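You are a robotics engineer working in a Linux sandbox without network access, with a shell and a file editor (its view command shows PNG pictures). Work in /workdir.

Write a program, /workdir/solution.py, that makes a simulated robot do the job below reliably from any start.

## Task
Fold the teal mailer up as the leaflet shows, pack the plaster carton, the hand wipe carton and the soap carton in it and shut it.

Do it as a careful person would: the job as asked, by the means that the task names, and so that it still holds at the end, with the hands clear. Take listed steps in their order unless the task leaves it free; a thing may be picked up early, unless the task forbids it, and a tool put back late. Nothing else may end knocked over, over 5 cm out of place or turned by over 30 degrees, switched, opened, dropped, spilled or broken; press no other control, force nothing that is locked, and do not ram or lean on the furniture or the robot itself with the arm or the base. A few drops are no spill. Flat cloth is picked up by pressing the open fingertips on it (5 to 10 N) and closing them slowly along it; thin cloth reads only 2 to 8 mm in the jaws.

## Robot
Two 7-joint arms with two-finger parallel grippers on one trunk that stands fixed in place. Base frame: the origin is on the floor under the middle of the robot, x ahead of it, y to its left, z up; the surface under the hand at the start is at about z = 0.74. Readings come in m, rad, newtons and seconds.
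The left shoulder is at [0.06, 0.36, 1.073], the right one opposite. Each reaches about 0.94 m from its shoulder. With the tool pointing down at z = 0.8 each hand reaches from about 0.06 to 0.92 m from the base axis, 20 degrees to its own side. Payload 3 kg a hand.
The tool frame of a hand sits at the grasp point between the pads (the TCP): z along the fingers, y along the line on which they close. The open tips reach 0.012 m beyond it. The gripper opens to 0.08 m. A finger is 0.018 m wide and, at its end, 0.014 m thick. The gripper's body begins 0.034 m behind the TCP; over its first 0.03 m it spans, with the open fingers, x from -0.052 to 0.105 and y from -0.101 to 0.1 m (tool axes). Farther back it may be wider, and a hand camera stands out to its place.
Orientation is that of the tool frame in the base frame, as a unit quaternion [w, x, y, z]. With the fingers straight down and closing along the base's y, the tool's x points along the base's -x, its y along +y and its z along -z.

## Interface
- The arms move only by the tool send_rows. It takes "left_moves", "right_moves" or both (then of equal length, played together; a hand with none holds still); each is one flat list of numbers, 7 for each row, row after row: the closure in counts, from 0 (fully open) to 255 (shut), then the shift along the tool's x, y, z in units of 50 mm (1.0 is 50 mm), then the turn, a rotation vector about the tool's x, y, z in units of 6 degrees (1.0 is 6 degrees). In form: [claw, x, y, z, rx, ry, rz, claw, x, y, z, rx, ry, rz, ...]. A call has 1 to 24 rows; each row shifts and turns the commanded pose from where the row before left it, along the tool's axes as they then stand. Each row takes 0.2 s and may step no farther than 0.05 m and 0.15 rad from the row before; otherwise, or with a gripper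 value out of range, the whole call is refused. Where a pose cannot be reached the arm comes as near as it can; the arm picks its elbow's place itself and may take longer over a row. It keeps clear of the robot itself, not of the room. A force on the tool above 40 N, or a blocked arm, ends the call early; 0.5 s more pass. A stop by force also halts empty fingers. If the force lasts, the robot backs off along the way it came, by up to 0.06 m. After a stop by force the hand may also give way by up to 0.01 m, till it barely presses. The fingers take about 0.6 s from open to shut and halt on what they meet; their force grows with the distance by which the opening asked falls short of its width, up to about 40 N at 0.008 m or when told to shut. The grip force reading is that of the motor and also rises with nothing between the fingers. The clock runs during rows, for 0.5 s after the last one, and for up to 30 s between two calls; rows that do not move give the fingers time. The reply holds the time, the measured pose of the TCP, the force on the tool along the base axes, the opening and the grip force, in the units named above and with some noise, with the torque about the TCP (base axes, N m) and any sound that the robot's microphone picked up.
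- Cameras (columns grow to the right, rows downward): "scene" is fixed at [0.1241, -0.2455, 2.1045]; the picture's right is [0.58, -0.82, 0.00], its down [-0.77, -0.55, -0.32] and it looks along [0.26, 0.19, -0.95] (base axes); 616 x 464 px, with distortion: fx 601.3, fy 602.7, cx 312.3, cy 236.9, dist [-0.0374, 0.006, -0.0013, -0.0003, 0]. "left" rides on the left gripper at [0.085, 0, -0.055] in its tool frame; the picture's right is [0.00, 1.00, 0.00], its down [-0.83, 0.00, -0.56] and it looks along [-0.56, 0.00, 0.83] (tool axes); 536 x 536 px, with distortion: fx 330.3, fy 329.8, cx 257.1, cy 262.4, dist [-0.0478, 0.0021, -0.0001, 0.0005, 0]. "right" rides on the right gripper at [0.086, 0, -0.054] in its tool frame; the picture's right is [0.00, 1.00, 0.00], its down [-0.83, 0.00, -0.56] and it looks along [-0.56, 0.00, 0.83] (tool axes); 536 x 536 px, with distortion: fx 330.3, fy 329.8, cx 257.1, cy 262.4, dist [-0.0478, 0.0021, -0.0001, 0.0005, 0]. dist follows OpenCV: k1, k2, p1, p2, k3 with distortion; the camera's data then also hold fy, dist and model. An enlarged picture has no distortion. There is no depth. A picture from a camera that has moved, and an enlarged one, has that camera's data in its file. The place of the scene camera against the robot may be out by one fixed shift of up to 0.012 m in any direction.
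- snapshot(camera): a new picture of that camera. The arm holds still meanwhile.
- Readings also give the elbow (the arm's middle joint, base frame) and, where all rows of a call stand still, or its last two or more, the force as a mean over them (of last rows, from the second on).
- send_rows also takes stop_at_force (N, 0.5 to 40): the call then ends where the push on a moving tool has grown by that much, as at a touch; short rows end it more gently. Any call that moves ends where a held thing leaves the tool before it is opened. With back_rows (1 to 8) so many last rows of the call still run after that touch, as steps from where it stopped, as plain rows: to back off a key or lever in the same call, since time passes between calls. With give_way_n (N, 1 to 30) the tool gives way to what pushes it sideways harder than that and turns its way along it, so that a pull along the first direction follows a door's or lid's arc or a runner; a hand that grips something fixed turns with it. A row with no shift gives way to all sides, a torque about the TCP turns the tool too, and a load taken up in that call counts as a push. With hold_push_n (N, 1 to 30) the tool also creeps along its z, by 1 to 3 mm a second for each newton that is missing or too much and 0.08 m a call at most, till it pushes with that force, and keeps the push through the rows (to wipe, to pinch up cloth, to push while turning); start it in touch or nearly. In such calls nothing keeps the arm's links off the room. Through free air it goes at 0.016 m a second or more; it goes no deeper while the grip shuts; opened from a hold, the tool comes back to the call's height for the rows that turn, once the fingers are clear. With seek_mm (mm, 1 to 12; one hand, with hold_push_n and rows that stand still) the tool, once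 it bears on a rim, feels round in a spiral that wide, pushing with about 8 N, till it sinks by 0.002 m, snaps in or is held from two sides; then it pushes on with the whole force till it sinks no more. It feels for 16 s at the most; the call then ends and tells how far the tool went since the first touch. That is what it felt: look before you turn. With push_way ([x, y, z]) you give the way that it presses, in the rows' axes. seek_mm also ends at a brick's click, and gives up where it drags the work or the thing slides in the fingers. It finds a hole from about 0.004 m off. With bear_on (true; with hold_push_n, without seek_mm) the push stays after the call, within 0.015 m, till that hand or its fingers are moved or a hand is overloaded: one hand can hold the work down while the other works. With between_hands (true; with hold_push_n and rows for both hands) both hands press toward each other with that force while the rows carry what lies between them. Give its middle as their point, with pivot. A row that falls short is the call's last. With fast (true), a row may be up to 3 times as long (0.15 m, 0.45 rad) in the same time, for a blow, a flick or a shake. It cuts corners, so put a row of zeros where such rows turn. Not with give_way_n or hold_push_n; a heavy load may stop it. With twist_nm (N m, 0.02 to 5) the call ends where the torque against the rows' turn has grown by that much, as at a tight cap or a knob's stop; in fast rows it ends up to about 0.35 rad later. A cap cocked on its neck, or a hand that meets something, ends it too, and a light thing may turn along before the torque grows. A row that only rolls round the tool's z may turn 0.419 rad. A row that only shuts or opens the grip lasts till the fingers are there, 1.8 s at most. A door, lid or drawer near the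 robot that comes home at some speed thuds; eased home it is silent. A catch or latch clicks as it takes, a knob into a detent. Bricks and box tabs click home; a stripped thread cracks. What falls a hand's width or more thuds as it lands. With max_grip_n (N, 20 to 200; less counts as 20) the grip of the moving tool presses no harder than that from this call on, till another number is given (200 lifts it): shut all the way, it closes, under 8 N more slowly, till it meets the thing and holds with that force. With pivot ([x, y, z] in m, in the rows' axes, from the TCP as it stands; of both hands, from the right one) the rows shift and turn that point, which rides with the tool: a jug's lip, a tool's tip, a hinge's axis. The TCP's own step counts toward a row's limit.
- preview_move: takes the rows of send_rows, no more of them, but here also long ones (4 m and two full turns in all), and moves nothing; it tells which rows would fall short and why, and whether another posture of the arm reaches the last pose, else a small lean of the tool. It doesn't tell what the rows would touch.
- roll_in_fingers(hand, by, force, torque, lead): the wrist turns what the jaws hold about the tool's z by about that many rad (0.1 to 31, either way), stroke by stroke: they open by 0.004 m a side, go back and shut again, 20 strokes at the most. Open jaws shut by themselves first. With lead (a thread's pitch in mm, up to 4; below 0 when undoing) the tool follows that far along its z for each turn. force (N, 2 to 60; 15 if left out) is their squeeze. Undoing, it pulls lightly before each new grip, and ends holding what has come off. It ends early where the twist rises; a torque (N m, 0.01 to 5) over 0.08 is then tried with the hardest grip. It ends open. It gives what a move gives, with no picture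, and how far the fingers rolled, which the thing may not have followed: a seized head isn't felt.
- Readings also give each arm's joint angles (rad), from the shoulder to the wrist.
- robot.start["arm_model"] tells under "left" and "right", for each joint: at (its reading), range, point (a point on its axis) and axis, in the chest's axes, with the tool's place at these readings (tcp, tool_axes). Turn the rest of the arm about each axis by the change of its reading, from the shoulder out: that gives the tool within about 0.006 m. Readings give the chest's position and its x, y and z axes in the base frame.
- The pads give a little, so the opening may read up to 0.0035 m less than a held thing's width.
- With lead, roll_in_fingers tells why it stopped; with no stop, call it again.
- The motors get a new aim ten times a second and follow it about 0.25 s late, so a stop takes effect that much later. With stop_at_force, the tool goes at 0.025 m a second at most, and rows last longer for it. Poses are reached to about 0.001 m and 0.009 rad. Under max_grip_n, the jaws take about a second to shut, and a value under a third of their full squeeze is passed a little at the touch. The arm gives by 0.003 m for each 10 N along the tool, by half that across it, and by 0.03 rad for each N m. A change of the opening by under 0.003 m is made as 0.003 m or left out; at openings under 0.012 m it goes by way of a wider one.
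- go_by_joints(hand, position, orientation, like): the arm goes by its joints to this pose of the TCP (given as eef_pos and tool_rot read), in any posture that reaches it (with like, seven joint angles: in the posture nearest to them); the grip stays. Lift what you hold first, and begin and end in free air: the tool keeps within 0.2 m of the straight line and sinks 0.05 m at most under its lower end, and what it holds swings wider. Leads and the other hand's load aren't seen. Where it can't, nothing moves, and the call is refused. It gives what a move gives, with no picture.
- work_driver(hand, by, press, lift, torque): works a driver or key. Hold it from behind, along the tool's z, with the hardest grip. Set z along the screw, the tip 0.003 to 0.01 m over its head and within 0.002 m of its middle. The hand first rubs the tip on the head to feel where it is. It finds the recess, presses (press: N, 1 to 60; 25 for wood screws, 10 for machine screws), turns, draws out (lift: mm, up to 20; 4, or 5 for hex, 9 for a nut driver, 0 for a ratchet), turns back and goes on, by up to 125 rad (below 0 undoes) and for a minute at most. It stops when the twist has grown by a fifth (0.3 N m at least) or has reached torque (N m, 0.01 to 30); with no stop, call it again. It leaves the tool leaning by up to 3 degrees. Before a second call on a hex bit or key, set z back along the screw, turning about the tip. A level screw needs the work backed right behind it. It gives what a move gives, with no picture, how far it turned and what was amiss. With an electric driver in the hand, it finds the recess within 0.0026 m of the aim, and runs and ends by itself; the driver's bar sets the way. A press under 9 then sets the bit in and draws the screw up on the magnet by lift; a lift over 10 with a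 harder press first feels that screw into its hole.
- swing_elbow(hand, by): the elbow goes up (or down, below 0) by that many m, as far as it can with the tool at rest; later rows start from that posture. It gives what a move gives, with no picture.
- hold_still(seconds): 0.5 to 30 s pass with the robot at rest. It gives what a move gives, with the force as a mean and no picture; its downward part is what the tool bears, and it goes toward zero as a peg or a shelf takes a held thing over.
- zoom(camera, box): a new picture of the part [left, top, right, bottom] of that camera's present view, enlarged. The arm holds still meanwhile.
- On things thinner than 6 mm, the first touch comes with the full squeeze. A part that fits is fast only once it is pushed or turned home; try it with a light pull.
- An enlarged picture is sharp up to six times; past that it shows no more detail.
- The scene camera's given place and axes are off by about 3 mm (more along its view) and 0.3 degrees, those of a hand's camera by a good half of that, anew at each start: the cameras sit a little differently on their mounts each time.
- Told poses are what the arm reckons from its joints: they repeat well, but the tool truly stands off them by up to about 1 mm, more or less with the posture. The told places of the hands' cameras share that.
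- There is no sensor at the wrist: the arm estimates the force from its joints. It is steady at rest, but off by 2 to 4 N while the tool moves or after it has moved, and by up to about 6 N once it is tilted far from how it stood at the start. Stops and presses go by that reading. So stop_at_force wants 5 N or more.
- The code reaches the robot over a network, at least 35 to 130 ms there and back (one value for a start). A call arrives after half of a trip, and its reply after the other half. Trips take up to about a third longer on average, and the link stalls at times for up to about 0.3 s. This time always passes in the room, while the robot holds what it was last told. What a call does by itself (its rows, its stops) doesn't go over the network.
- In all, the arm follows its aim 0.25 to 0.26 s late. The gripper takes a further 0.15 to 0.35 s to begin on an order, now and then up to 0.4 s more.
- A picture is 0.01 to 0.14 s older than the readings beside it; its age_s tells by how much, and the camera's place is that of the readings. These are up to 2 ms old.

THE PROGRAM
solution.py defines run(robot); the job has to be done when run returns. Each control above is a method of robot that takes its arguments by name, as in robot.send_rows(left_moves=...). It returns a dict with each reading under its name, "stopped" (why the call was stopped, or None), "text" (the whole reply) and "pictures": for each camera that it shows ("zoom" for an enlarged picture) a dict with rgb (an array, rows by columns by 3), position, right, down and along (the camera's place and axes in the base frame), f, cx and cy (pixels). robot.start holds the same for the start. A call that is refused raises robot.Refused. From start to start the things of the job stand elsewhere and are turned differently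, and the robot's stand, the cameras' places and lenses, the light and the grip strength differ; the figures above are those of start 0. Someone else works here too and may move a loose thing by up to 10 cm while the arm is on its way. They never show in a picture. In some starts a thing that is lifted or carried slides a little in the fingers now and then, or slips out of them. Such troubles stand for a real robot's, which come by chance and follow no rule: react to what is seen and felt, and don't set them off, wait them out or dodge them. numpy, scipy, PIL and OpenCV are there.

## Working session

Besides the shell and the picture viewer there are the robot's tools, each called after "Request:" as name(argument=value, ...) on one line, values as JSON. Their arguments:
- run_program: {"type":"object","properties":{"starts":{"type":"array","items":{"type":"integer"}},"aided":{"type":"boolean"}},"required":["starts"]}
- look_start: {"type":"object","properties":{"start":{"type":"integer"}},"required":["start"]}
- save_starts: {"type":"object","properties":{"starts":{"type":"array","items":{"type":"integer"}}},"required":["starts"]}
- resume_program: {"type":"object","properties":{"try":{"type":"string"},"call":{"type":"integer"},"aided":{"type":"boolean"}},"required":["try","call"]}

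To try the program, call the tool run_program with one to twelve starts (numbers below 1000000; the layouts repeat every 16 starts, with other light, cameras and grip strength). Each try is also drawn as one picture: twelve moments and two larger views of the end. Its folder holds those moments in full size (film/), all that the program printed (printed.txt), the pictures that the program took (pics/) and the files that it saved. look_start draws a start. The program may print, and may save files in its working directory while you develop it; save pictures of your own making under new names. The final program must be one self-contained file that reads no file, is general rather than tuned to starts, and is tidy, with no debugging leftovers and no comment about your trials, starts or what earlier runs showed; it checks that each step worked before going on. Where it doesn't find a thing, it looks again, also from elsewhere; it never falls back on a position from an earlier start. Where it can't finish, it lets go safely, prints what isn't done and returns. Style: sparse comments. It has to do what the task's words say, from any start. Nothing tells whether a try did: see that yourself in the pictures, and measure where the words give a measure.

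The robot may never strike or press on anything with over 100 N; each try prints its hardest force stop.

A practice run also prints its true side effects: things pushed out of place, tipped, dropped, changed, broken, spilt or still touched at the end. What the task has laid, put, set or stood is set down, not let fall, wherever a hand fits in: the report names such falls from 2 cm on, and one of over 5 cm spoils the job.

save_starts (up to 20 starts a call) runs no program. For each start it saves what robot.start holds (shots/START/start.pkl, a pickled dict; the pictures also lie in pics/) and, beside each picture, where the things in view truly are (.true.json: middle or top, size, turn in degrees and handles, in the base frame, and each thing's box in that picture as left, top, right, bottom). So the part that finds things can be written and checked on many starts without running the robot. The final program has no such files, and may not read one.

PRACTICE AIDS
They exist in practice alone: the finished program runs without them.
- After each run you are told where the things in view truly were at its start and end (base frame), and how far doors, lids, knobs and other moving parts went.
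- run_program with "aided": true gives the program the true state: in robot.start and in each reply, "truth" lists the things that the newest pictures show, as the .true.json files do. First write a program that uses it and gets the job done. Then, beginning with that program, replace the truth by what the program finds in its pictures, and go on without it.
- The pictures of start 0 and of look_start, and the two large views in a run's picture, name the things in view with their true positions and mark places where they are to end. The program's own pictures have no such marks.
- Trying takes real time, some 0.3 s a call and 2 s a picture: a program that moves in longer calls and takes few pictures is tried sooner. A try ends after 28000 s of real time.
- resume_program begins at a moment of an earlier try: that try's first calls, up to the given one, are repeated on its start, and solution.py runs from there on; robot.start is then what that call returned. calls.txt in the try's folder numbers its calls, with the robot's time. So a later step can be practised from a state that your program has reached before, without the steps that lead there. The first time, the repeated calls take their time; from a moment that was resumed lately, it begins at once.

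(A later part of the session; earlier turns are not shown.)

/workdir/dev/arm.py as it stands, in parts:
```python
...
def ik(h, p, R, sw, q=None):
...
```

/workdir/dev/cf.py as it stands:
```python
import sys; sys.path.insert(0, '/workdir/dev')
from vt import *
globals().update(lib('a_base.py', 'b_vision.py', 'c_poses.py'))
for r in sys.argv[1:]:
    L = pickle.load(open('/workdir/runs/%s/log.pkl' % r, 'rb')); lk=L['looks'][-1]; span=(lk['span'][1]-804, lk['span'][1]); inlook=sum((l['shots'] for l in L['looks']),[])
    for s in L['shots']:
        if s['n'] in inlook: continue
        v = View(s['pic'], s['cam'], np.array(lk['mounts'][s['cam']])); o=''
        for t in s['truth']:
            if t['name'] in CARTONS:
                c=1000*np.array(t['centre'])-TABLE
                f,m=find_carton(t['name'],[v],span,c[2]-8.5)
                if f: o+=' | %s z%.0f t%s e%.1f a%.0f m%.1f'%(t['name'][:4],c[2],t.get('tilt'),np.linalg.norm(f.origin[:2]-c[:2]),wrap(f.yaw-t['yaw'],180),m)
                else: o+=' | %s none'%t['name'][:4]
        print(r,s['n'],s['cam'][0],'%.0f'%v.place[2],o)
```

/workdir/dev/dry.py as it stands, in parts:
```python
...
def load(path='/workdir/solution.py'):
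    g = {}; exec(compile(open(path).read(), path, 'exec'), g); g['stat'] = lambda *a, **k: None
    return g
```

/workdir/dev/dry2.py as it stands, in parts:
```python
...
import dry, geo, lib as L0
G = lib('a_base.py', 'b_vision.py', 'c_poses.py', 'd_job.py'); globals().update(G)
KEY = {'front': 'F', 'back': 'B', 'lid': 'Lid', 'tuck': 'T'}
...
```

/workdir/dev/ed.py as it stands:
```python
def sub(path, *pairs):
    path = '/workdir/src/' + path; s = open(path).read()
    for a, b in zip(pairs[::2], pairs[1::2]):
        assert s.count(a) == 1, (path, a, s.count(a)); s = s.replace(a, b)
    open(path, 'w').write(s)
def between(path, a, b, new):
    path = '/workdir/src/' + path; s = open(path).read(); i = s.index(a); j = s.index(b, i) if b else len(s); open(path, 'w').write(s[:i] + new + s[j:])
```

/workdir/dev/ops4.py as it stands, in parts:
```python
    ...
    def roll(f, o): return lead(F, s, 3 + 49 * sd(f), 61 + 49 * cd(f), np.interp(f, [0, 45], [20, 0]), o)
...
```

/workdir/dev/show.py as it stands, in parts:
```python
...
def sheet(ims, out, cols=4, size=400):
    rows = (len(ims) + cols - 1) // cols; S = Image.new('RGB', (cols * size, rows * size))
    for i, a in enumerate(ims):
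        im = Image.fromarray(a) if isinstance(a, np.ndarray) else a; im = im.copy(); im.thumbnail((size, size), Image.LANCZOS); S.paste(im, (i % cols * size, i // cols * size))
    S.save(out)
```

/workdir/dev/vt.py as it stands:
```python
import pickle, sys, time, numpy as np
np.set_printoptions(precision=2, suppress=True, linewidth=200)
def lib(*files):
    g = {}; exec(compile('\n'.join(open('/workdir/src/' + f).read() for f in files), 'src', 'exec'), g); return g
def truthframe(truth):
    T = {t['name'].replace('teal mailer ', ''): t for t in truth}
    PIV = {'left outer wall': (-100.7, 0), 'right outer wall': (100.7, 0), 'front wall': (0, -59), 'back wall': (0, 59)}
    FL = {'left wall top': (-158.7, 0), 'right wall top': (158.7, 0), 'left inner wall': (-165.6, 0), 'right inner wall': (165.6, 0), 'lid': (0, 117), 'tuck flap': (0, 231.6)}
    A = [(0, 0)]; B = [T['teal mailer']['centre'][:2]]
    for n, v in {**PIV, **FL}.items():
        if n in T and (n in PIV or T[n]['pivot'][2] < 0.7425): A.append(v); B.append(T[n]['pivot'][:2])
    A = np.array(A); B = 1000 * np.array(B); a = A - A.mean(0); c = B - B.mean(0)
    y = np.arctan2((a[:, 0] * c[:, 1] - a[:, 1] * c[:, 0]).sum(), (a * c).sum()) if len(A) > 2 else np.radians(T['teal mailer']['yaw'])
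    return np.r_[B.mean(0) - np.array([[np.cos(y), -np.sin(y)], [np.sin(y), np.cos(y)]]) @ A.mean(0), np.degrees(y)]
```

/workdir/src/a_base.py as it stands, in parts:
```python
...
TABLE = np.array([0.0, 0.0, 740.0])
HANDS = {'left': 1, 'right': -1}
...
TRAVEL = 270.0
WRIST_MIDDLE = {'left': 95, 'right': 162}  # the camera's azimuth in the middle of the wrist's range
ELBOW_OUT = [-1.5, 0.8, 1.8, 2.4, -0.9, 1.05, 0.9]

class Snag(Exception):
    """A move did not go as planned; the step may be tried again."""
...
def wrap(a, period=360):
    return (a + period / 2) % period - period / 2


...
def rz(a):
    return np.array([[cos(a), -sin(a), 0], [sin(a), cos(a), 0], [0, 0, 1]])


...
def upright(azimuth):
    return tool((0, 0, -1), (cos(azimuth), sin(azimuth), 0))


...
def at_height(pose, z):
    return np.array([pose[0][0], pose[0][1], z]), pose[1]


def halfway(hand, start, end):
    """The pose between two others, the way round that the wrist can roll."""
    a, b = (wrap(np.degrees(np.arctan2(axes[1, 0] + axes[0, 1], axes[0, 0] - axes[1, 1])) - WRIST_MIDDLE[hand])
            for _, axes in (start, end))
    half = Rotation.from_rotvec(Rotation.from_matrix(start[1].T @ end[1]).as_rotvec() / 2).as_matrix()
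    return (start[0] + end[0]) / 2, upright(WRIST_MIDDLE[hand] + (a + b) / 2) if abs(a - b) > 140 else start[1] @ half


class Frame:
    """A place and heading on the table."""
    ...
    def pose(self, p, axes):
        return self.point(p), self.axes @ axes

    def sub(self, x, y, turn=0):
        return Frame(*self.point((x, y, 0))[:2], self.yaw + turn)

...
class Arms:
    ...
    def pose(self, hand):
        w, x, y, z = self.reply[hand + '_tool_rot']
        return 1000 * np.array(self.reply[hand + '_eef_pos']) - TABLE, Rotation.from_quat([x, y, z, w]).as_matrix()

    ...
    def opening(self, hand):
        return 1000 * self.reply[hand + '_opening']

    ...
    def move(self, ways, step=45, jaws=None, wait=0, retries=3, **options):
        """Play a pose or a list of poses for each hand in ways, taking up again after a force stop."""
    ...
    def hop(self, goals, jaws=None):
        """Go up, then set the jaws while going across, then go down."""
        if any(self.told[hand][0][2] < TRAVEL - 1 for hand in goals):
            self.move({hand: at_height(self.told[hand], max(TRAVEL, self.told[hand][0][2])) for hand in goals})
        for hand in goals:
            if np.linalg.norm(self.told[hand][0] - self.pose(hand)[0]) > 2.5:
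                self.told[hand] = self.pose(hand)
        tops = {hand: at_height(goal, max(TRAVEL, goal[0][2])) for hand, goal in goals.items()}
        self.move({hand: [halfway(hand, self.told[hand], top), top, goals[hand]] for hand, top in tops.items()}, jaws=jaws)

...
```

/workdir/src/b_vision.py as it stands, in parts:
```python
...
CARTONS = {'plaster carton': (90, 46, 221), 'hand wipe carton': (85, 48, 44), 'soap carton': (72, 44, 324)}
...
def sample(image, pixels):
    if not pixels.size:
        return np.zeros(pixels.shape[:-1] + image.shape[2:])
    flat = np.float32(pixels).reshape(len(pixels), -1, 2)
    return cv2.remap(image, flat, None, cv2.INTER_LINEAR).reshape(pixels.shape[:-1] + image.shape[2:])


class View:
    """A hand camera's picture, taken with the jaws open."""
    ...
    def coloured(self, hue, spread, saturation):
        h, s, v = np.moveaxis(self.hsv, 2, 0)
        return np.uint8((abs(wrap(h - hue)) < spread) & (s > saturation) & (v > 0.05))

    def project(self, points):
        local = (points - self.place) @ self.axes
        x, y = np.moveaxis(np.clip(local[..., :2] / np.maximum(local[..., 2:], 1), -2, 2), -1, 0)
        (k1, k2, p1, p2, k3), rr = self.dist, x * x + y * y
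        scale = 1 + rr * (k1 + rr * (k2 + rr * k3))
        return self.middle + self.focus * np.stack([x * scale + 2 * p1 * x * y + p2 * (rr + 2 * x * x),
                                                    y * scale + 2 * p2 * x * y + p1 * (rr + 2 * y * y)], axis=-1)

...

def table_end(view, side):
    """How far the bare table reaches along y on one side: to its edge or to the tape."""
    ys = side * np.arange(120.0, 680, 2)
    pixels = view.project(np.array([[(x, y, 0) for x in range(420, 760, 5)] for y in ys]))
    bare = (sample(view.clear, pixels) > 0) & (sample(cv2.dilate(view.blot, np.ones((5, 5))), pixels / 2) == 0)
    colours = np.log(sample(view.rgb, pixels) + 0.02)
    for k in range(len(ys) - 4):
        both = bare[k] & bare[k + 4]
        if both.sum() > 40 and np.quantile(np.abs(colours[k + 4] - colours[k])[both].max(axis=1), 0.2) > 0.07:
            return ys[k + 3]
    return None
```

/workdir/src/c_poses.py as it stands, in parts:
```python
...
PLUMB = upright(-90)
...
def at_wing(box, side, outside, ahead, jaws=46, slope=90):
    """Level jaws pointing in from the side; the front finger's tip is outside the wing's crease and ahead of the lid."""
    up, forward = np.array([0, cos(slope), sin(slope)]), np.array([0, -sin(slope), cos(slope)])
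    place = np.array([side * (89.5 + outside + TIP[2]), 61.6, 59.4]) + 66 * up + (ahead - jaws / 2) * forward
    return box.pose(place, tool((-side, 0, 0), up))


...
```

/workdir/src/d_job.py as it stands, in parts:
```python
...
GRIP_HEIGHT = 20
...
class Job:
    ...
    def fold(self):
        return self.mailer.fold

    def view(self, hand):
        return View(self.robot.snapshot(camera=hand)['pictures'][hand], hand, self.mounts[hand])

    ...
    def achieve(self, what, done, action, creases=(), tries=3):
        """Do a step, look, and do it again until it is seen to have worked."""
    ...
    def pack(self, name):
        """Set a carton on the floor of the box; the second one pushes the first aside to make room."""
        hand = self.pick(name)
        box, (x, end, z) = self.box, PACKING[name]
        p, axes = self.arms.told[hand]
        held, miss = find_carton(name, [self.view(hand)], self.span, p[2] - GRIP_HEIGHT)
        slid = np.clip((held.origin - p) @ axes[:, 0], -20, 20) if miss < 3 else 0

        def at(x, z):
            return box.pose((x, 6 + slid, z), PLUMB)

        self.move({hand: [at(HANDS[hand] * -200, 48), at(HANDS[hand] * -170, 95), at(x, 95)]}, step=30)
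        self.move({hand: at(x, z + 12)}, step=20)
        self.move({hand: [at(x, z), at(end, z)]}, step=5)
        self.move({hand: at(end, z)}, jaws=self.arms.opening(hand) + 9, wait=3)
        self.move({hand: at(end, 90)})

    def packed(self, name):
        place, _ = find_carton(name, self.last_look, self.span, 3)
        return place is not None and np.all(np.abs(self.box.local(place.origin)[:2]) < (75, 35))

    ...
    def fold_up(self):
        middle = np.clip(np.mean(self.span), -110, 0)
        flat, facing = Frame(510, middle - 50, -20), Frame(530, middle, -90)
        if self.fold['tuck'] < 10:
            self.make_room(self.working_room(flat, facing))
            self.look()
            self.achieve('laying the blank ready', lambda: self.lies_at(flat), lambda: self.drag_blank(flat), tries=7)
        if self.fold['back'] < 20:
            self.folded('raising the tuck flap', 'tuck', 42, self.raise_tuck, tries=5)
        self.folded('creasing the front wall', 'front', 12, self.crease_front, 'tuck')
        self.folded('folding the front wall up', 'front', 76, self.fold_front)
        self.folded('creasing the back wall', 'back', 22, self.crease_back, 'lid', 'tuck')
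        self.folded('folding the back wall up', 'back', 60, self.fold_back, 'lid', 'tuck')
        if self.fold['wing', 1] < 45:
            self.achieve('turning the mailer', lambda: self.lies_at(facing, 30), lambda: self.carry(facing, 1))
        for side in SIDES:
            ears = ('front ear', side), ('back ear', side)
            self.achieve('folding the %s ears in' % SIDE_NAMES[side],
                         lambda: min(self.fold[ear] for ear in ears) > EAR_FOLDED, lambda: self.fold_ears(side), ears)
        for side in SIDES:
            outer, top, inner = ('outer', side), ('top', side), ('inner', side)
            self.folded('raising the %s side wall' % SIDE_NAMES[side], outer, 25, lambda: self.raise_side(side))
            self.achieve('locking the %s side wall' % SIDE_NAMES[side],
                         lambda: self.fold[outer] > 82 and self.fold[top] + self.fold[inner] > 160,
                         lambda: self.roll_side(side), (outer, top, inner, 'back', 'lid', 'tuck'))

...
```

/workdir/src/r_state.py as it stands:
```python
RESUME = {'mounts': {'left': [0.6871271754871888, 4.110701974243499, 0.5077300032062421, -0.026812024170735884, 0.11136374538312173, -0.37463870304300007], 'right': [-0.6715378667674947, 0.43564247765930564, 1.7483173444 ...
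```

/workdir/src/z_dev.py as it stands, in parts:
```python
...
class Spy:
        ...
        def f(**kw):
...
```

```bash
cd /workdir && cat runs/075_start13/looks.txt; cut -c1-260 runs/075_start13/moves.txt | sed -n 1,105p
```

```text
look@246 t430 (524 -31 -89.7) B=88 L=-23 T=49 lo=90 lt=89 li=90
look@257 t448 (530 -78 -89.7) 
look@275 t472 (530 -77 -89.7) 
look@294 t499 (534 -77 -89.7) 
look@312 t523 (534 -77 -89.7) 
look@331 t566 (532 -75 -89.4) L=-5 T=49 rw=92
look@341 t592 (532 -75 -89.4) L=-5 T=49 lw=10
look@351 t620 (532 -75 -89.4) L=-5 T=49 lw=10
look@361 t649 (532 -75 -89.4) L=-5 T=49 lw=10
244 t430 views:689 l[-137    1  333] e0.5 F[0 0 2] o80 r[138  -1 334] e0.4 F[ 0  0 -1] o80 T=49 lw=10 L=-23 lt=89 rt=88 lo=90 li=90 ro=90 ri=91 lbe=90 M[0 0] 0 t0
247 t434 hold_front:996 l[-50 -64 111] e1.0 F[-1  0  1] o36 r[399 -77 300] e1.1 F[ 0  0 -2] o0 F=90 lfe=90 B=89 rfe=90 M[0 0] -0 t0
248 t435 hold_front:998 l[-50 -61  41] e1.0 F[-1  1  2] o36  M[0 0] -0 t0
249 t437 hold_front:999 l[-50 -61  41] e0.8 F[-1  2  2] o2  M[ 0 -1] 0 t1
250 t437 hold_front:1000 l[-50 -59  41] e1.4 F[-1  1  5] o2  M[ 0 -1] -0 t0
251 t441 carry:1009 l[ -3 -54  41] e0.5 F[0 2 1] o2  M[47  5] 0 t0
252 t443 leave_front:1004 l[-51 -59  41] e0.5 F[0 2 1] o36  M[-1  0] 0 t0
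253 t444 leave_front:1005 l[-50 -99 152] e0.4 F[1 1 0] o36  M[-1  0] 1 t0
254 t446 views:689 l[-50 -98 270] e0.8 F[ 0  0 -1] o36 r[352 -81 300] e0.8 F[-1  0 -2] o0  M[-1  0] 1 t0
255 t448 views:689 l[-137    1  334] e0.6 F[1 0 0] o80 r[138   0 334] e0.1 F[-1  0 -2] o80  M[-1  0] 0 t0
258 t451 pick:784 l[-400  -76  301] e1.8 F[-1  1 -1] o80 r[333 -89 129] e1.1 F[ 0  0 -1] o80 rbe=90 M[0 0] -0 t0
260 t452 pick:792 r[330 -90  84] e1.0 F[ 1 -1 -1] o80  M[0 0] -0 t0
262 t453 pick:793 r[330 -90  35] e0.9 F[-1  1 -2] o80  M[0 0] -0 t0
263 t455 pick:794 r[331 -90  20] e0.5 F[ 0  0 -1] o80  M[0 0] -0 t0
264 t457 pick:795 r[331 -89  20] e0.4 F[ 0  0 -1] o44  M[0 0] -0 t0
265 t458 pick:798 r[330 -89  48] e0.4 F[ 0  1 -2] o44  M[0 0] -0 t0
267 t462 pack:1115 r[-42   6  95] e0.6 F[ 1  0 -2] o44  M[0 0] 0 t0
268 t464 pack:1116 r[-41   6  39] e0.6 F[ 0 -1 -1] o44  M[0 0] 0 t0
269 t465 pack:1117 r[-42   6  27] e0.9 F[ 0 -1 -1] o44  M[0 0] 0 t0
270 t467 pack:1118 r[-42   6  27] e1.0 F[0 0 0] o53  M[-1  0] -0 t0
271 t468 pack:1119 r[-41   6  90] e0.7 F[ 1  0 -2] o53  M[-1  0] 0 t0
272 t469 views:689 l[-400  -76  301] e2.1 F[1 0 1] o80 r[-41   6 270] e0.6 F[-1  1 -2] o53  M[-1  0] 0 t0
273 t472 views:689 l[-137    2  334] e1.4 F[ 0 -1  1] o80 r[138   0 334] e0.4 F[-1 -1 -1] o80  M[-1  0] 0 t0
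276 t477 pick:784 l[-401  -77  302] e1.6 F[1 0 1] o80 r[306  23 130] e0.4 F[ 0  0 -2] o80  M[0 0] -0 t0
278 t478 pick:792 r[304  21  85] e1.0 F[-1 -1 -1] o80  M[0 0] -0 t0
280 t480 pick:793 r[304  21  35] e1.0 F[-1 -2 -1] o80  M[0 0] -0 t0
281 t481 pick:794 r[304  21  20] e0.6 F[-1  0 -1] o80  M[0 0] -0 t0
282 t483 pick:795 r[304  21  20] e0.6 F[-1  0 -1] o46  M[0 0] -0 t0
283 t484 pick:798 r[304  21  48] e0.5 F[ 0  0 -3] o46  M[0 0] -0 t0
285 t487 pack:1115 r[13 18 95] e0.4 F[ 0 -1 -2] o46  M[0 0] -0 t0
286 t489 pack:1116 r[13 18 47] e0.6 F[ 0  0 -1] o46  M[0 4] 0 t0
287 t491 pack:1117 r[-11  18  35] e0.8 F[0 0 0] o46  M[0 4] 0 t0
288 t493 pack:1118 r[-11  18  34] e0.9 F[ 0  0 -1] o55  M[0 4] 0 t0
289 t494 pack:1119 r[-11  18  90] e0.5 F[ 0 -1 -2] o55  M[0 4] 0 t0
290 t495 views:689 l[-400  -77  301] e1.6 F[0 0 1] o80 r[-11  18 270] e0.4 F[ 0  1 -2] o55  M[0 4] 0 t0
291 t498 views:689 l[-138    1  334] e0.5 F[-1 -1  0] o80 r[138   0 334] e0.4 F[-1  1 -2] o80  M[0 4] 0 t0
292 t499 elbows_out:214 l[-138    1  334] e0.4 F[-1  1  0] o80 r[137   0 334] e0.6 F[-1  0 -2] o80  M[0 4] 0 t0
295 t503 pick:784 l[-369   58  130] e0.4 F[0 0 1] o80 r[399 -86 299] e1.3 F[ 0 -1 -1] o80  M[0 0] -0 t0
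297 t504 pick:792 l[-369   58   86] e0.6 F[0 1 2] o80  M[0 0] 0 t0
299 t505 pick:793 l[-371   58   37] e1.3 F[0 0 2] o80  M[0 0] 0 t0
300 t506 pick:794 l[-370   58   20] e0.4 F[1 0 2] o80  M[0 0] 0 t0
301 t509 pick:795 l[-370   58   20] e0.5 F[0 1 2] o43  M[0 0] 0 t0
302 t510 pick:798 l[-370   57   49] e1.0 F[0 0 0] o43  M[0 0] 0 t0
304 t513 pack:1115 l[40  7 95] e0.6 F[ 1 -1  0] o43  M[0 0] -0 t0
305 t515 pack:1116 l[40  7 47] e0.9 F[1 1 1] o43  M[0 0] -0 t0
306 t516 pack:1117 l[40  7 34] e1.0 F[0 1 1] o43  M[0 0] -0 t0
307 t518 pack:1118 l[40  7 35] e1.0 F[0 1 1] o52  M[0 0] -0 t0
308 t518 pack:1119 l[40  6 90] e1.5 F[0 1 1] o52  M[0 0] -0 t0
309 t520 views:689 l[ 40   8 270] e0.2 F[1 1 1] o52 r[399 -86 299] e1.3 F[-1  1 -2] o80  M[0 0] -0 t0
310 t523 views:689 l[-138    1  334] e0.5 F[ 1 -1  1] o80 r[138   0 333] e1.3 F[-1 -1 -2] o80  M[0 0] 0 t0
313 t529 hold_front:996 l[-42 -78 280] e0.2 F[0 0 0] o36 r[209 118 279] e1.5 F[ 0 -1 -3] o0  M[0 0] 0 t0
314 t531 hold_front:996 l[-24 -94 112] e1.5 F[-1  0  1] o36 r[222 141  95] e1.5 F[ 3  1 -3] o0  M[0 0] 0 t0
315 t533 hold_front:998 l[-23 -62  41] e1.6 F[-1  0  2] o36 r[222 141  94] e2.0 F[ 3  1 -4] o0  M[0 0] 0 t0
316 t534 hold_front:999 l[-23 -62  41] e1.7 F[0 1 1] o2 r[222 141  94] e2.0 F[ 3  1 -4] o0  M[ 0 -3] 0 t0
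317 t535 hold_front:1000 l[-24 -61  41] e2.5 F[0 0 5] o2 r[222 141  94] e1.9 F[ 3  1 -4] o0  M[-1 -2] 0 t0
318 t537 fold_wing:1133 l[-24 -61  41] e2.5 F[0 0 5] o2 r[139 141  95] e2.1 F[ 4  0 -5] o45  M[-1 -2] 0 t0
319 t539 fold_wing:1134 l[-24 -61  41] e2.6 F[0 0 6] o2 r[138 100 125] e1.4 F[ 4  2 -5] o45 rw=7 B=91 M[-1 -3] -0 t0
320 t543 fold_wing:1135 l[-25 -60  41] e2.5 F[-1  1  5] o2 r[ 75  55 125] e1.1 F[ 6  1 -5] o46 rw=132 L=-4 M[-3 -1] 1 t0
321 t545 fold_wing:1137 l[-25 -60  41] e2.5 F[-2  1  5] o2 r[ 68  56 124] e2.2 F[ 5  1 -5] o18 rw=156 L=-3 M[-3 -1] 1 t0
322 t551 fold_wing:1138 l[-25 -60  41] e2.5 F[-2  1  5] o2 r[ 68  56 124] e2.2 F[ 5  1 -5] o18  M[-3 -1] 1 t0
323 t553 fold_wing:1139 l[-25 -60  41] e2.4 F[-2  1  5] o2 r[ 74  54 125] e1.5 F[ 3  1 -4] o46 rw=130 L=-5 M[-3 -2] 1 t0
324 t555 fold_wing:1140 l[-24 -61  41] e2.4 F[0 1 5] o2 r[192  49 125] e1.0 F[ 3  0 -4] o46 rw=92 M[-2 -2] 0 t0
325 t556 leave_front:1004 l[-25 -61  42] e1.9 F[1 1 1] o36 r[192  49 125] e1.1 F[ 3  0 -4] o46  M[-2 -2] 0 t0
326 t558 leave_front:1005 l[ -24 -100  152] e1.3 F[-1  1  0] o36 r[192  50 124] e1.3 F[ 3  0 -4] o46  M[-1 -2] 0 t0
327 t559 views:689 l[-25 -99 270] e0.7 F[0 0 0] o36 r[192  50 269] e1.6 F[ 4  2 -4] o46  M[-1 -2] 0 t0
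328 t564 views:689 l[-144   -8  328] e0.6 F[ 0 -1  2] o80 r[126   5 327] e1.6 F[ 0  0 -1] o80  M[-2 -2] 0 t0
329 t566 views:689 l[-156    1  334] e0.4 F[0 0 0] o80 r[119   0 333] e1.3 F[ 0 -1 -1] o80  M[-2 -2] 0 t0
332 t571 hold_front:996 l[-216  129  275] e1.8 F[0 0 0] o0 r[ 31 -86 273] e1.4 F[ 0  1 -2] o36  M[0 0] 0 t0
333 t572 hold_front:996 l[-215  129  276] e180.4 F[0 0 1] o0 r[ 27 -89 271] e159.4 F[ 0  1 -2] o36  M[0 0] 0 t0 | left hand out of reach, approached as far as the arm can: row 1 (row 1: joint 2, 7 at its end (1 is at the shoulder); short by 0.006 m and 0
334 t574 hold_front:996 l[-215  129  276] e0.1 F[0 2 1] o0 r[ 27 -88 430] e159.6 F[ 0 -1 -2] o36  M[0 0] -0 t0
335 t579 hold_front:996 l[-401  -78  300] e0.2 F[ 1 -1  0] o0 r[399 -87 300] e1.5 F[-1  0 -2] o36  M[0 0] 0 t0
336 t580 elbows_out:214 l[-401  -77  300] e0.6 F[ 1 -1  1] o0 r[399 -87 300] e1.4 F[-1 -1 -1] o36  M[0 0] 0 t0
337 t586 hold_front:996 l[-235  123  273] e2.6 F[0 2 0] o0 r[ 49 -93 272] e0.3 F[ 1 -1 -2] o36  M[0 0] 0 t0 | left hand out of reach, approached as far as the arm can: row 24 (row 24: joint 2, 7 at its end (1 is at the shoulder); short by 0.003 m and
338 t591 views:689 l[-157  -16  334] e0.5 F[-1  1  0] o80 r[119 -19 334] e0.7 F[ 0  0 -2] o80  M[0 0] 0 t0
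339 t592 elbows_out:214 l[-157  -16  334] e0.3 F[1 0 0] o80 r[120 -19 334] e1.0 F[ 0  0 -1] o80  M[0 0] 0 t0
342 t599 hold_front:996 l[-217  127  275] e2.4 F[0 1 2] o0 r[ 30 -89 275] e1.5 F[ 1  0 -1] o36  M[0 0] 0 t0
343 t600 hold_front:996 l[-217  127  276] e180.7 F[0 2 1] o0 r[ 27 -91 272] e160.7 F[ 1  0 -2] o36  M[0 0] 0 t0 | left hand out of reach, approached as far as the arm can: row 1 (row 1: joint 2, 7 at its end (1 is at the shoulder); short by 0.006 m and 0
344 t601 hold_front:996 l[-217  127  276] e0.1 F[0 2 1] o0 r[ 27 -90 431] e160.8 F[ 0 -1 -2] o36  M[0 0] -0 t0
345 t607 hold_front:996 l[-401  -78  300] e0.3 F[1 0 1] o0 r[399 -85 300] e0.7 F[ 0  0 -1] o36  M[0 0] 0 t0
346 t608 elbows_out:214 l[-402  -78  300] e1.1 F[-1 -2  0] o0 r[399 -86 300] e0.5 F[ 0  0 -2] o36  M[0 0] 0 t0
347 t613 hold_front:996 l[-236  121  272] e4.5 F[0 0 1] o0 r[ 49 -93 272] e1.1 F[ 1 -1 -1] o36  M[0 0] 0 t0 | left hand out of reach, approached as far as the arm can: row 24 (row 24: joint 2, 7 at its end (1 is at the shoulder); short by 0.004 m and
348 t619 views:689 l[-156  -16  334] e1.2 F[ 0 -1  1] o80 r[120 -20 334] e1.0 F[ 0 -1 -3] o80  M[0 0] 0 t0
349 t620 elbows_out:214 l[-156  -15  334] e1.3 F[ 1 -1  1] o80 r[119 -19 334] e0.6 F[ 0 -1 -2] o80  M[0 0] 0 t0
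352 t627 hold_front:996 l[-216  128  275] e2.1 F[0 2 0] o0 r[ 31 -89 274] e1.2 F[ 1 -1 -2] o36  M[0 0] 0 t0
353 t628 hold_front:996 l[-216  128  276] e180.3 F[1 1 1] o0 r[ 28 -91 272] e160.7 F[ 0 -1 -2] o36  M[0 0] 0 t0 | left hand out of reach, approached as far as the arm can: row 1 (row 1: joint 2, 7 at its end (1 is at the shoulder); short by 0.006 m and 0
354 t630 hold_front:996 l[-216  128  277] e0.9 F[0 2 1] o0 r[ 28 -90 431] e161.3 F[ 0  1 -2] o36  M[0 0] -0 t0
355 t635 hold_front:996 l[-400  -78  300] e0.3 F[1 1 1] o0 r[399 -87 300] e0.9 F[-1  0 -2] o36  M[0 0] 0 t0
356 t636 elbows_out:214 l[-401  -78  300] e0.5 F[0 0 1] o0 r[399 -86 300] e0.8 F[ 0  0 -1] o36  M[0 0] 0 t0
357 t642 hold_front:996 l[-235  122  273] e3.1 F[0 1 2] o0 r[ 49 -92 272] e0.5 F[ 1  0 -2] o36  M[0 0] 0 t0 | left hand out of reach, approached as far as the arm can: row 24 (row 24: joint 2, 7 at its end (1 is at the shoulder); short by 0.003 m and
358 t647 views:689 l[-157  -16  335] e0.7 F[ 0 -1  0] o80 r[120 -19 334] e0.9 F[-2 -1 -2] o80  M[0 0] 0 t0
359 t649 elbows_out:214 l[-157  -16  335] e0.8 F[0 1 1] o80 r[120 -19 334] e0.8 F[-1  0 -2] o80  M[0 0] 0 t0
```

View /workdir/runs/075_start13/film.png

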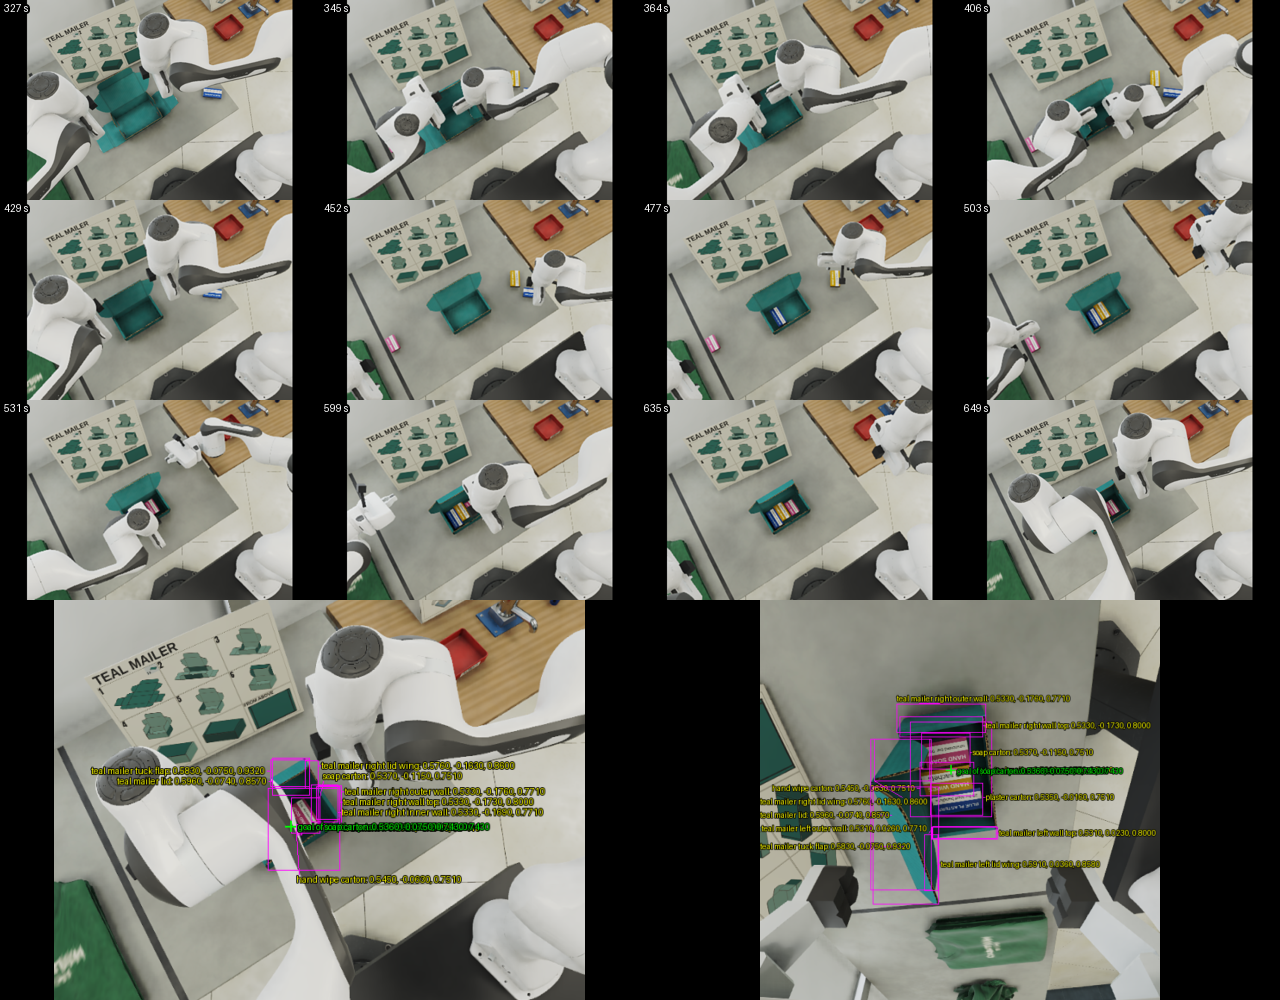

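```bash
cd /workdir && python3 - <<'E'
import sys; sys.path.insert(0,'dev')
from ed import *
between('a_base.py','def halfway','class Frame', '''def halfway(hand, start, end):
    """The pose between two others, the way round that the wrist can roll."""
    low, high = sorted((start[1], end[1]), key=lambda axes: axes[2, 2])
    a, b = (wrap(np.degrees(np.arctan2(axes[1, 0] + axes[0, 1], axes[0, 0] - axes[1, 1])) - WRIST_MIDDLE[hand])
            for axes in (low, high))
    half = Rotation.from_rotvec(Rotation.from_matrix(high.T @ low).as_rotvec() / 2).as_matrix()
    return (start[0] + end[0]) / 2, high @ (rz((b - a) / 2) if abs(b - a) > 140 else half)


''')
E
cat > dev/wk.py <<'E'
import sys; sys.path.insert(0, '/workdir/dev')
from vt import *
from arm import ik
globals().update(lib('a_base.py', 'b_vision.py', 'c_poses.py'))
for yc in (-110,0):
  box=Frame(525,yc,-90)
  for side,h in ((1,'right'),(-1,'left')):
    a=(np.array([500,yc+140*HANDS[h],334.]),upright(100*HANDS[h])); b=at_height(at_wing(box,side,120,-32,slope=65),270); m=halfway(h,a,b)
    for sw in (30,55):
        q=None; o=''
        for (p,A),(r,B) in ((a,m),(m,b)):
            for k in np.linspace(0,1,5):
                R=A@Rotation.from_rotvec(k*Rotation.from_matrix(A.T@B).as_rotvec()).as_matrix()
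                q,e,mg=ik(h,(p+k*(r-p)+TABLE)/1000,R,sw,q); o+=' %.2f(j%d)'%(mg.min(),mg.argmin()+1)
        print(yc,h,sw,o)
E
python3 dev/wk.py; python3 dev/cf.py 075_start13 | cut -c1-170; python3 - <<'E'
import sys,pickle; sys.path.insert(0,'/workdir/dev')
from show import sheet
L=pickle.load(open('/workdir/runs/075_start13/log.pkl','rb'))
sheet([s['pic']['rgb'] for s in L['shots'] if s['n'] in (266,284,303,311,312,331)],'/workdir/tmp/pk.png',3,450)
E
```

```text
-110 right 30  0.69(j4) 0.86(j4) 0.97(j4) 0.97(j4) 0.88(j4) 0.88(j4) 0.96(j4) 1.05(j4) 1.01(j2) 0.96(j2)
-110 right 55  0.73(j4) 0.84(j2) 0.82(j2) 0.77(j2) 0.74(j2) 0.74(j2) 0.72(j2) 0.70(j2) 0.67(j2) 0.65(j2)
-110 left 30  1.01(j4) 0.72(j4) 0.55(j4) 0.31(j7) -0.07(j7) -0.07(j7) -0.15(j7) 0.19(j7) 0.53(j7) 0.87(j7)
-110 left 55  0.86(j2) 0.78(j4) 0.66(j4) 0.60(j7) 0.05(j7) 0.05(j7) -0.28(j7) 0.05(j7) 0.38(j7) 0.67(j2)
0 right 30  0.81(j4) 0.91(j4) 0.95(j4) 0.91(j4) 0.82(j4) 0.82(j4) 0.89(j4) 0.97(j4) 1.05(j2) 1.00(j2)
0 right 55  0.84(j2) 0.84(j2) 0.81(j2) 0.78(j2) 0.75(j2) 0.75(j2) 0.74(j2) 0.72(j2) 0.70(j2) 0.67(j2)
0 left 30  0.81(j4) 0.56(j4) 0.46(j4) 0.41(j7) -0.01(j7) -0.01(j7) -0.21(j7) 0.14(j7) 0.48(j7) 0.82(j7)
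0 left 55  0.84(j2) 0.62(j4) 0.49(j4) 0.54(j4) 0.17(j7) 0.17(j7) -0.17(j7) -0.04(j7) 0.30(j7) 0.64(j7)
075_start13 259 r 183  | plas z8 t0 e2.4 a0 m0.2 | hand z8 t0 e3.1 a1 m0.2
075_start13 261 r 138  | plas z8 t0 e2.4 a-0 m0.3 | hand z8 t0 e3.0 a-1 m1.7
075_start13 266 r 102  | plas z37 t0 e1.7 a1 m0.6 | hand z8 t0 e21.4 a-77 m3.5
075_start13 277 r 184  | plas none | hand z8 t0 e2.2 a0 m0.3
075_start13 279 r 139  | plas none | hand z8 t0 e1.7 a0 m0.3
075_start13 284 r 102  | plas none | hand z37 t0 e18.4 a-81 m2.2
075_start13 296 l 187  | plas none | hand none | soap z8 t0 e2.8 a0 m0.9
075_start13 298 l 141  | plas none | hand none | soap z8 t0 e2.5 a0 m0.8
075_start13 303 l 105  | plas none | hand none | soap z37 t0 e3.0 a2 m1.9
```

View /workdir/tmp/pk.png

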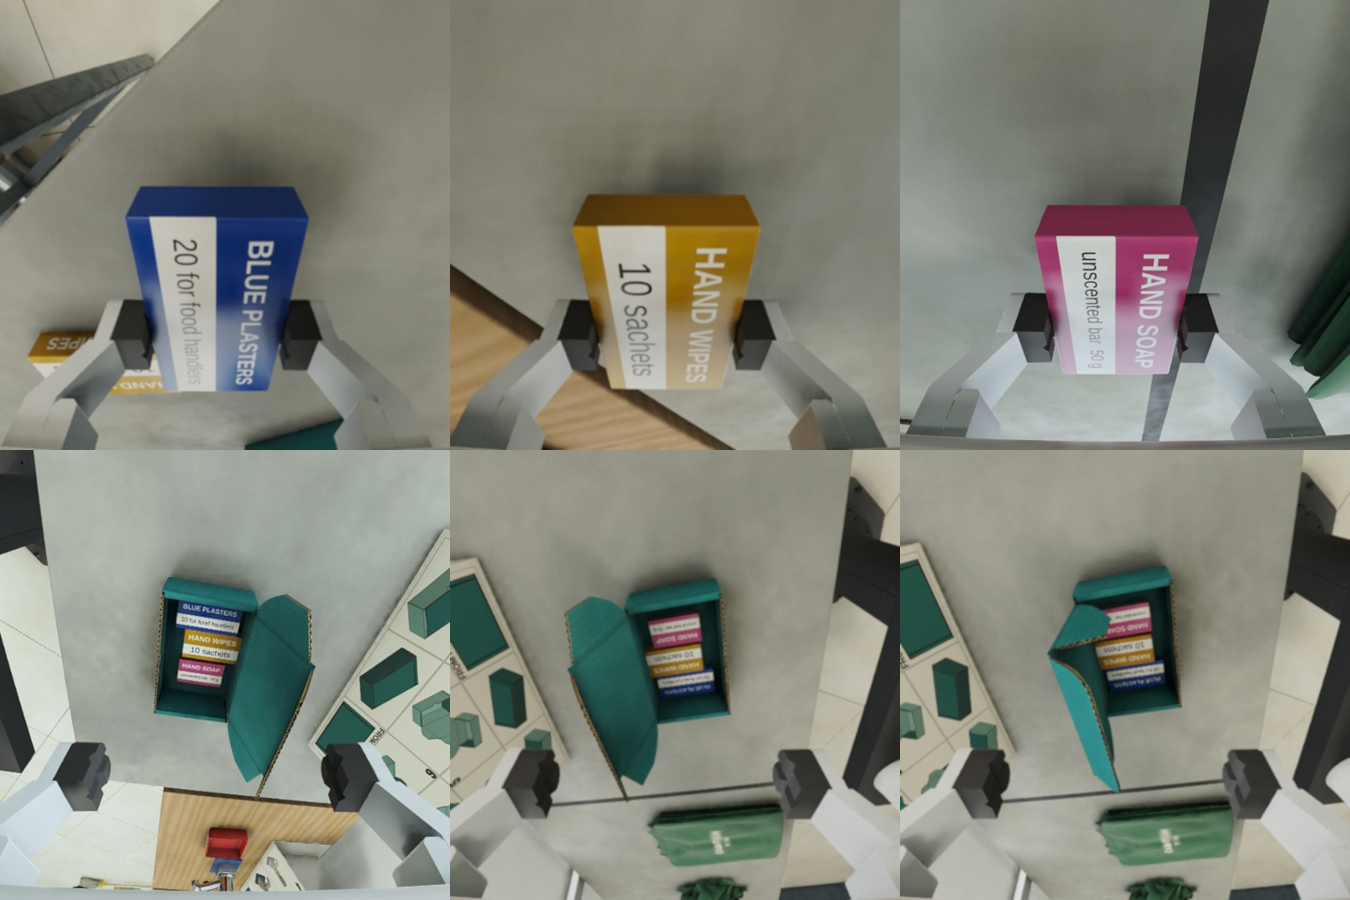

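```bash
cd /workdir && python3 - <<'E'
import sys; sys.path.insert(0,'dev')
from ed import *
between('a_base.py','def halfway','class Frame', '''def halfway(start, end):
    """The pose between two others. The wrists cannot roll the cameras past straight ahead."""
    low, high = sorted((start[1], end[1]), key=lambda axes: axes[2, 2])
    a, b = (np.degrees(np.arctan2(axes[1, 0] + axes[0, 1], axes[0, 0] - axes[1, 1])) % 360 for axes in (low, high))
    half = Rotation.from_rotvec(Rotation.from_matrix(high.T @ low).as_rotvec() / 2).as_matrix()
    return (start[0] + end[0]) / 2, high @ (rz((b - a) / 2) if abs(b - a) > 140 else half)


''')
sub('a_base.py', "WRIST_MIDDLE = {'left': 95, 'right': 162}  # the camera's azimuth in the middle of the wrist's range\n", "", "halfway(hand, self.told[hand], top)", "halfway(self.told[hand], top)")
sub('b_vision.py', "def table_end(", '''def overhang(name, view, pose, below):
    """How far a held carton reaches from the TCP toward the camera; None if it is not there."""
    (p, axes), reach = pose, np.arange(15.0, 75)
    points = np.array([[p + axes @ (x, y, below) for y in (-12, 0, 12)] for x in reach])
    covered = sample(view.coloured(CARTONS[name][2], 15, 0.22), view.project(points)).all(axis=1)
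    return reach[covered].max() if covered.any() else None


def table_end(''')
between('d_job.py', "        p, axes = self.arms.told[hand]\n        held, miss", "    def packed", '''
        def at(x, z, y=4):
            return box.pose((x, y, z), PLUMB)

        self.move({hand: [at(HANDS[hand] * -200, 48), at(HANDS[hand] * -170, 95), at(x, 95)]}, step=30)
        reach = overhang(name, self.view(hand), self.arms.pose(hand), GRIP_HEIGHT)
        if reach is None:
            raise Snag('the %s is no longer held' % name)
        y = 4 + np.clip(reach - CARTONS[name][0] / 2, -15, 15)
        self.move({hand: [at(x, 95, y), at(x, z + 12, y)]}, step=20)
        self.move({hand: [at(x, z, y), at(end, z, y)]}, step=5)
        self.move({hand: at(end, z, y)}, jaws=self.arms.opening(hand) + 9, wait=3)
        self.move({hand: at(end, 90, y)})

''')
E
sed -i 's/halfway(h,a,b)/halfway(a,b)/' dev/wk.py; python3 dev/wk.py; python3 - <<'E'
import sys; sys.path.insert(0, '/workdir/dev')
from vt import *
globals().update(lib('a_base.py', 'b_vision.py', 'c_poses.py'))
for r,ns in (('075_start13',(266,284,303)),('074_start13',(257,277,298))):
  L=pickle.load(open('/workdir/runs/%s/log.pkl'%r,'rb'))
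  for n,name in zip(ns,CARTONS):
    s=[s for s in L['shots'] if s['n']==n][0]; v=View(s['pic'],s['cam'],np.array(L['looks'][0]['mounts'][s['cam']]))
    C=np.column_stack([(0,1,0),(-0.83,0,-0.56),(-0.56,0,0.83)]); axes=v.told[1]@np.linalg.inv(C); p=v.told[0]-axes@(85.5,0,-54.5)
    c=[1000*np.array(t['centre'])-TABLE for t in s['truth'] if t['name']==name][0]
    print(name, overhang(name,v,(p,axes),20)-CARTONS[name][0]/2, 'true', (c-p)@axes)
E
```

```text
-110 right 30  0.69(j4) 0.86(j4) 0.97(j4) 0.97(j4) 0.88(j4) 0.88(j4) 0.96(j4) 1.05(j4) 1.01(j2) 0.96(j2)
-110 right 55  0.73(j4) 0.84(j2) 0.82(j2) 0.77(j2) 0.74(j2) 0.74(j2) 0.72(j2) 0.70(j2) 0.67(j2) 0.65(j2)
-110 left 30  1.01(j4) 1.04(j4) 1.02(j4) 0.95(j4) 0.86(j4) 0.86(j4) 0.92(j4) 0.99(j4) 1.05(j2) 0.87(j7)
-110 left 55  0.86(j2) 0.84(j2) 0.80(j2) 0.77(j2) 0.75(j2) 0.75(j2) 0.74(j2) 0.72(j2) 0.70(j2) 0.67(j2)
0 right 30  0.81(j4) 0.91(j4) 0.95(j4) 0.91(j4) 0.82(j4) 0.82(j4) 0.89(j4) 0.97(j4) 1.05(j2) 1.00(j2)
0 right 55  0.84(j2) 0.84(j2) 0.81(j2) 0.78(j2) 0.75(j2) 0.75(j2) 0.74(j2) 0.72(j2) 0.70(j2) 0.67(j2)
0 left 30  0.81(j4) 0.91(j4) 0.95(j4) 0.91(j4) 0.82(j4) 0.82(j4) 0.89(j4) 0.97(j4) 1.05(j2) 0.82(j7)
0 left 55  0.84(j2) 0.84(j2) 0.81(j2) 0.78(j2) 0.75(j2) 0.75(j2) 0.74(j2) 0.72(j2) 0.69(j2) 0.64(j7)
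plaster carton 2.0 true [ 2.86  0.9  12.03]
hand wipe carton 1.5 true [ 3.08 -0.56 11.98]
soap carton 0.0 true [ 1.86 -0.74 11.4 ]Traceback (most recent call last):
  File "<stdin>", line 10, in <module>
TypeError: unsupported operand type(s) for -: 'NoneType' and 'float'
```

```bash
cd /workdir && python3 dev/res.py 075_start13 331; src/mk.sh a_base.py b_vision.py c_poses.py d_job.py r_state.py z_dev.py; python3 - <<'E'
import sys; sys.path.insert(0,'dev')
from ed import *
sub('d_job.py', """        if self.fold['wing', 1] < 45:
            self.achieve('turning the mailer'""", """        if self.fold['outer', 1] < 20:
            self.achieve('turning the mailer'""")
E
src/mk.sh a_base.py b_vision.py c_poses.py d_job.py r_state.py z_dev.py
```

```text
[330, 331] [532.0, -75.0, -89.43273359014206]
```

Request:
resume_program(try="075_start13", call=331, aided=true)

```text
start 13: the program ran to its end; ended at 680 s after 57 calls; force stops 0; side effects: none; picture: runs/076_start13/film.png
truly, at the start (base frame, m): teal mailer middle [0.502, -0.188, 0.741], turned -4.0 degrees; plaster carton middle [0.44, -0.409, 0.748], turned 51.0 degrees; teal mailer inside top [0.502, -0.184, 0.743], turned -4.0 degrees; hand wipe carton middle [0.551, -0.38, 0.748], turned -34.0 degrees; soap carton middle [0.475, 0.255, 0.748], turned -96.0 degrees; teal mailer front wall middle [0.496, -0.276, 0.741], turned to 0.0 degrees (shut 90.0, open 0.0); teal mailer tuck flap middle [0.519, 0.068, 0.741], turned to -0.0 degrees (shut 90.0, open 0.0); teal mailer left front ear middle [0.373, -0.267, 0.741], turned to -0.0 degrees (shut 90.0, open 0.0); teal mailer lid middle [0.513, -0.014, 0.741], turned to -0.0 degrees (shut 90.0, open 0.0); teal mailer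 left lid wing middle [0.403, -0.006, 0.741], turned to 0.0 degrees (shut 90.0, open 0.0); teal mailer right front ear middle [0.619, -0.283, 0.741], turned to -0.0 degrees (shut 90.0, open 0.0); teal mailer back wall middle [0.508, -0.1, 0.741], turned to -0.0 degrees (shut 90.0, open 0.0); teal mailer right lid wing middle [0.624, -0.02, 0.741], turned to 0.0 degrees (shut 90.0, open 0.0); teal mailer left back ear middle [0.384, -0.094, 0.741], turned to 0.0 degrees (shut 90.0, open 0.0); teal mailer left outer wall middle [0.372, -0.18, 0.741], turned to -0.0 degrees (shut 90.0, open 0.0); teal mailer left wall top middle [0.34, -0.178, 0.741], turned to -0.0 degrees (shut 90.0, open 0.0)
truly, at the end (base frame, m): teal mailer middle [0.496, -0.068, 0.741], turned -19.0 degrees; teal mailer left wall top middle [0.404, -0.037, 0.8], turned to 88.9 degrees (shut 90.0, open 0.0); teal mailer lid middle [0.496, -0.068, 0.798], turned to 90.7 degrees (shut 90.0, open 0.0); teal mailer front wall middle [0.477, -0.125, 0.77], turned to 89.2 degrees (shut 90.0, open 0.0); teal mailer tuck flap middle [0.478, -0.122, 0.77], turned to 88.8 degrees (shut 90.0, open 0.0); teal mailer back wall middle [0.515, -0.013, 0.771], turned to 91.2 degrees (shut 90.0, open 0.0); teal mailer right wall top middle [0.589, -0.099, 0.8], turned to 87.4 degrees (shut 90.0, open 0.0); teal mailer left back ear middle [0.414, -0.007, 0.769], turned to 89.5 degrees (shut 90.0, open 0.0); teal mailer left lid wing middle [0.412, -0.04, 0.776], turned to 91.6 degrees (shut 90.0, open 0.0); teal mailer left inner wall middle [0.407, -0.038, 0.771], turned to 90.4 degrees (shut 90.0, open 0.0); teal mailer left outer wall middle [0.4, -0.036, 0.771], turned to 89.5 degrees (shut 90.0, open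 0.0); teal mailer right lid wing middle [0.58, -0.097, 0.776], turned to 91.8 degrees (shut 90.0, open 0.0); teal mailer right inner wall middle [0.585, -0.098, 0.771], turned to 91.9 degrees (shut 90.0, open 0.0); teal mailer right outer wall middle [0.592, -0.101, 0.771], turned to 89.5 degrees (shut 90.0, open 0.0)
truly, parts that move: teal mailer front wall turns from 90 (shut) to 0 (open) degrees: 0 at the start, 0 to 90.4 on the way, 89.2 at the end; teal mailer tuck flap turns from 90 (shut) to 0 (open) degrees: -0 at the start, -0 to 103.8 on the way, 88.8 at the end; teal mailer left front ear turns from 90 (shut) to 0 (open) degrees: -0 at the start, -0 to 89.5 on the way, 89.5 at the end; teal mailer lid turns from 90 (shut) to 0 (open) degrees: -0 at the start, -23.5 to 90.7 on the way, 90.7 at the end; teal mailer left lid wing turns from 90 (shut) to 0 (open) degrees: 0 at the start, 0 to 156.4 on the way, 91.6 at the end; teal mailer right front ear turns from 90 (shut) to 0 (open) degrees: -0 at the start, -0 to 89.5 on the way, 89.5 at the end; teal mailer back wall turns from 90 (shut) to 0 (open) degrees: -0 at the start, -0 to 91.3 on the way, 91.2 at the end; teal mailer right lid wing turns from 90 (shut) to 0 (open) degrees: 0 at the start, 0 to 155.6 on the way, 91.8 at the end
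DONE
```

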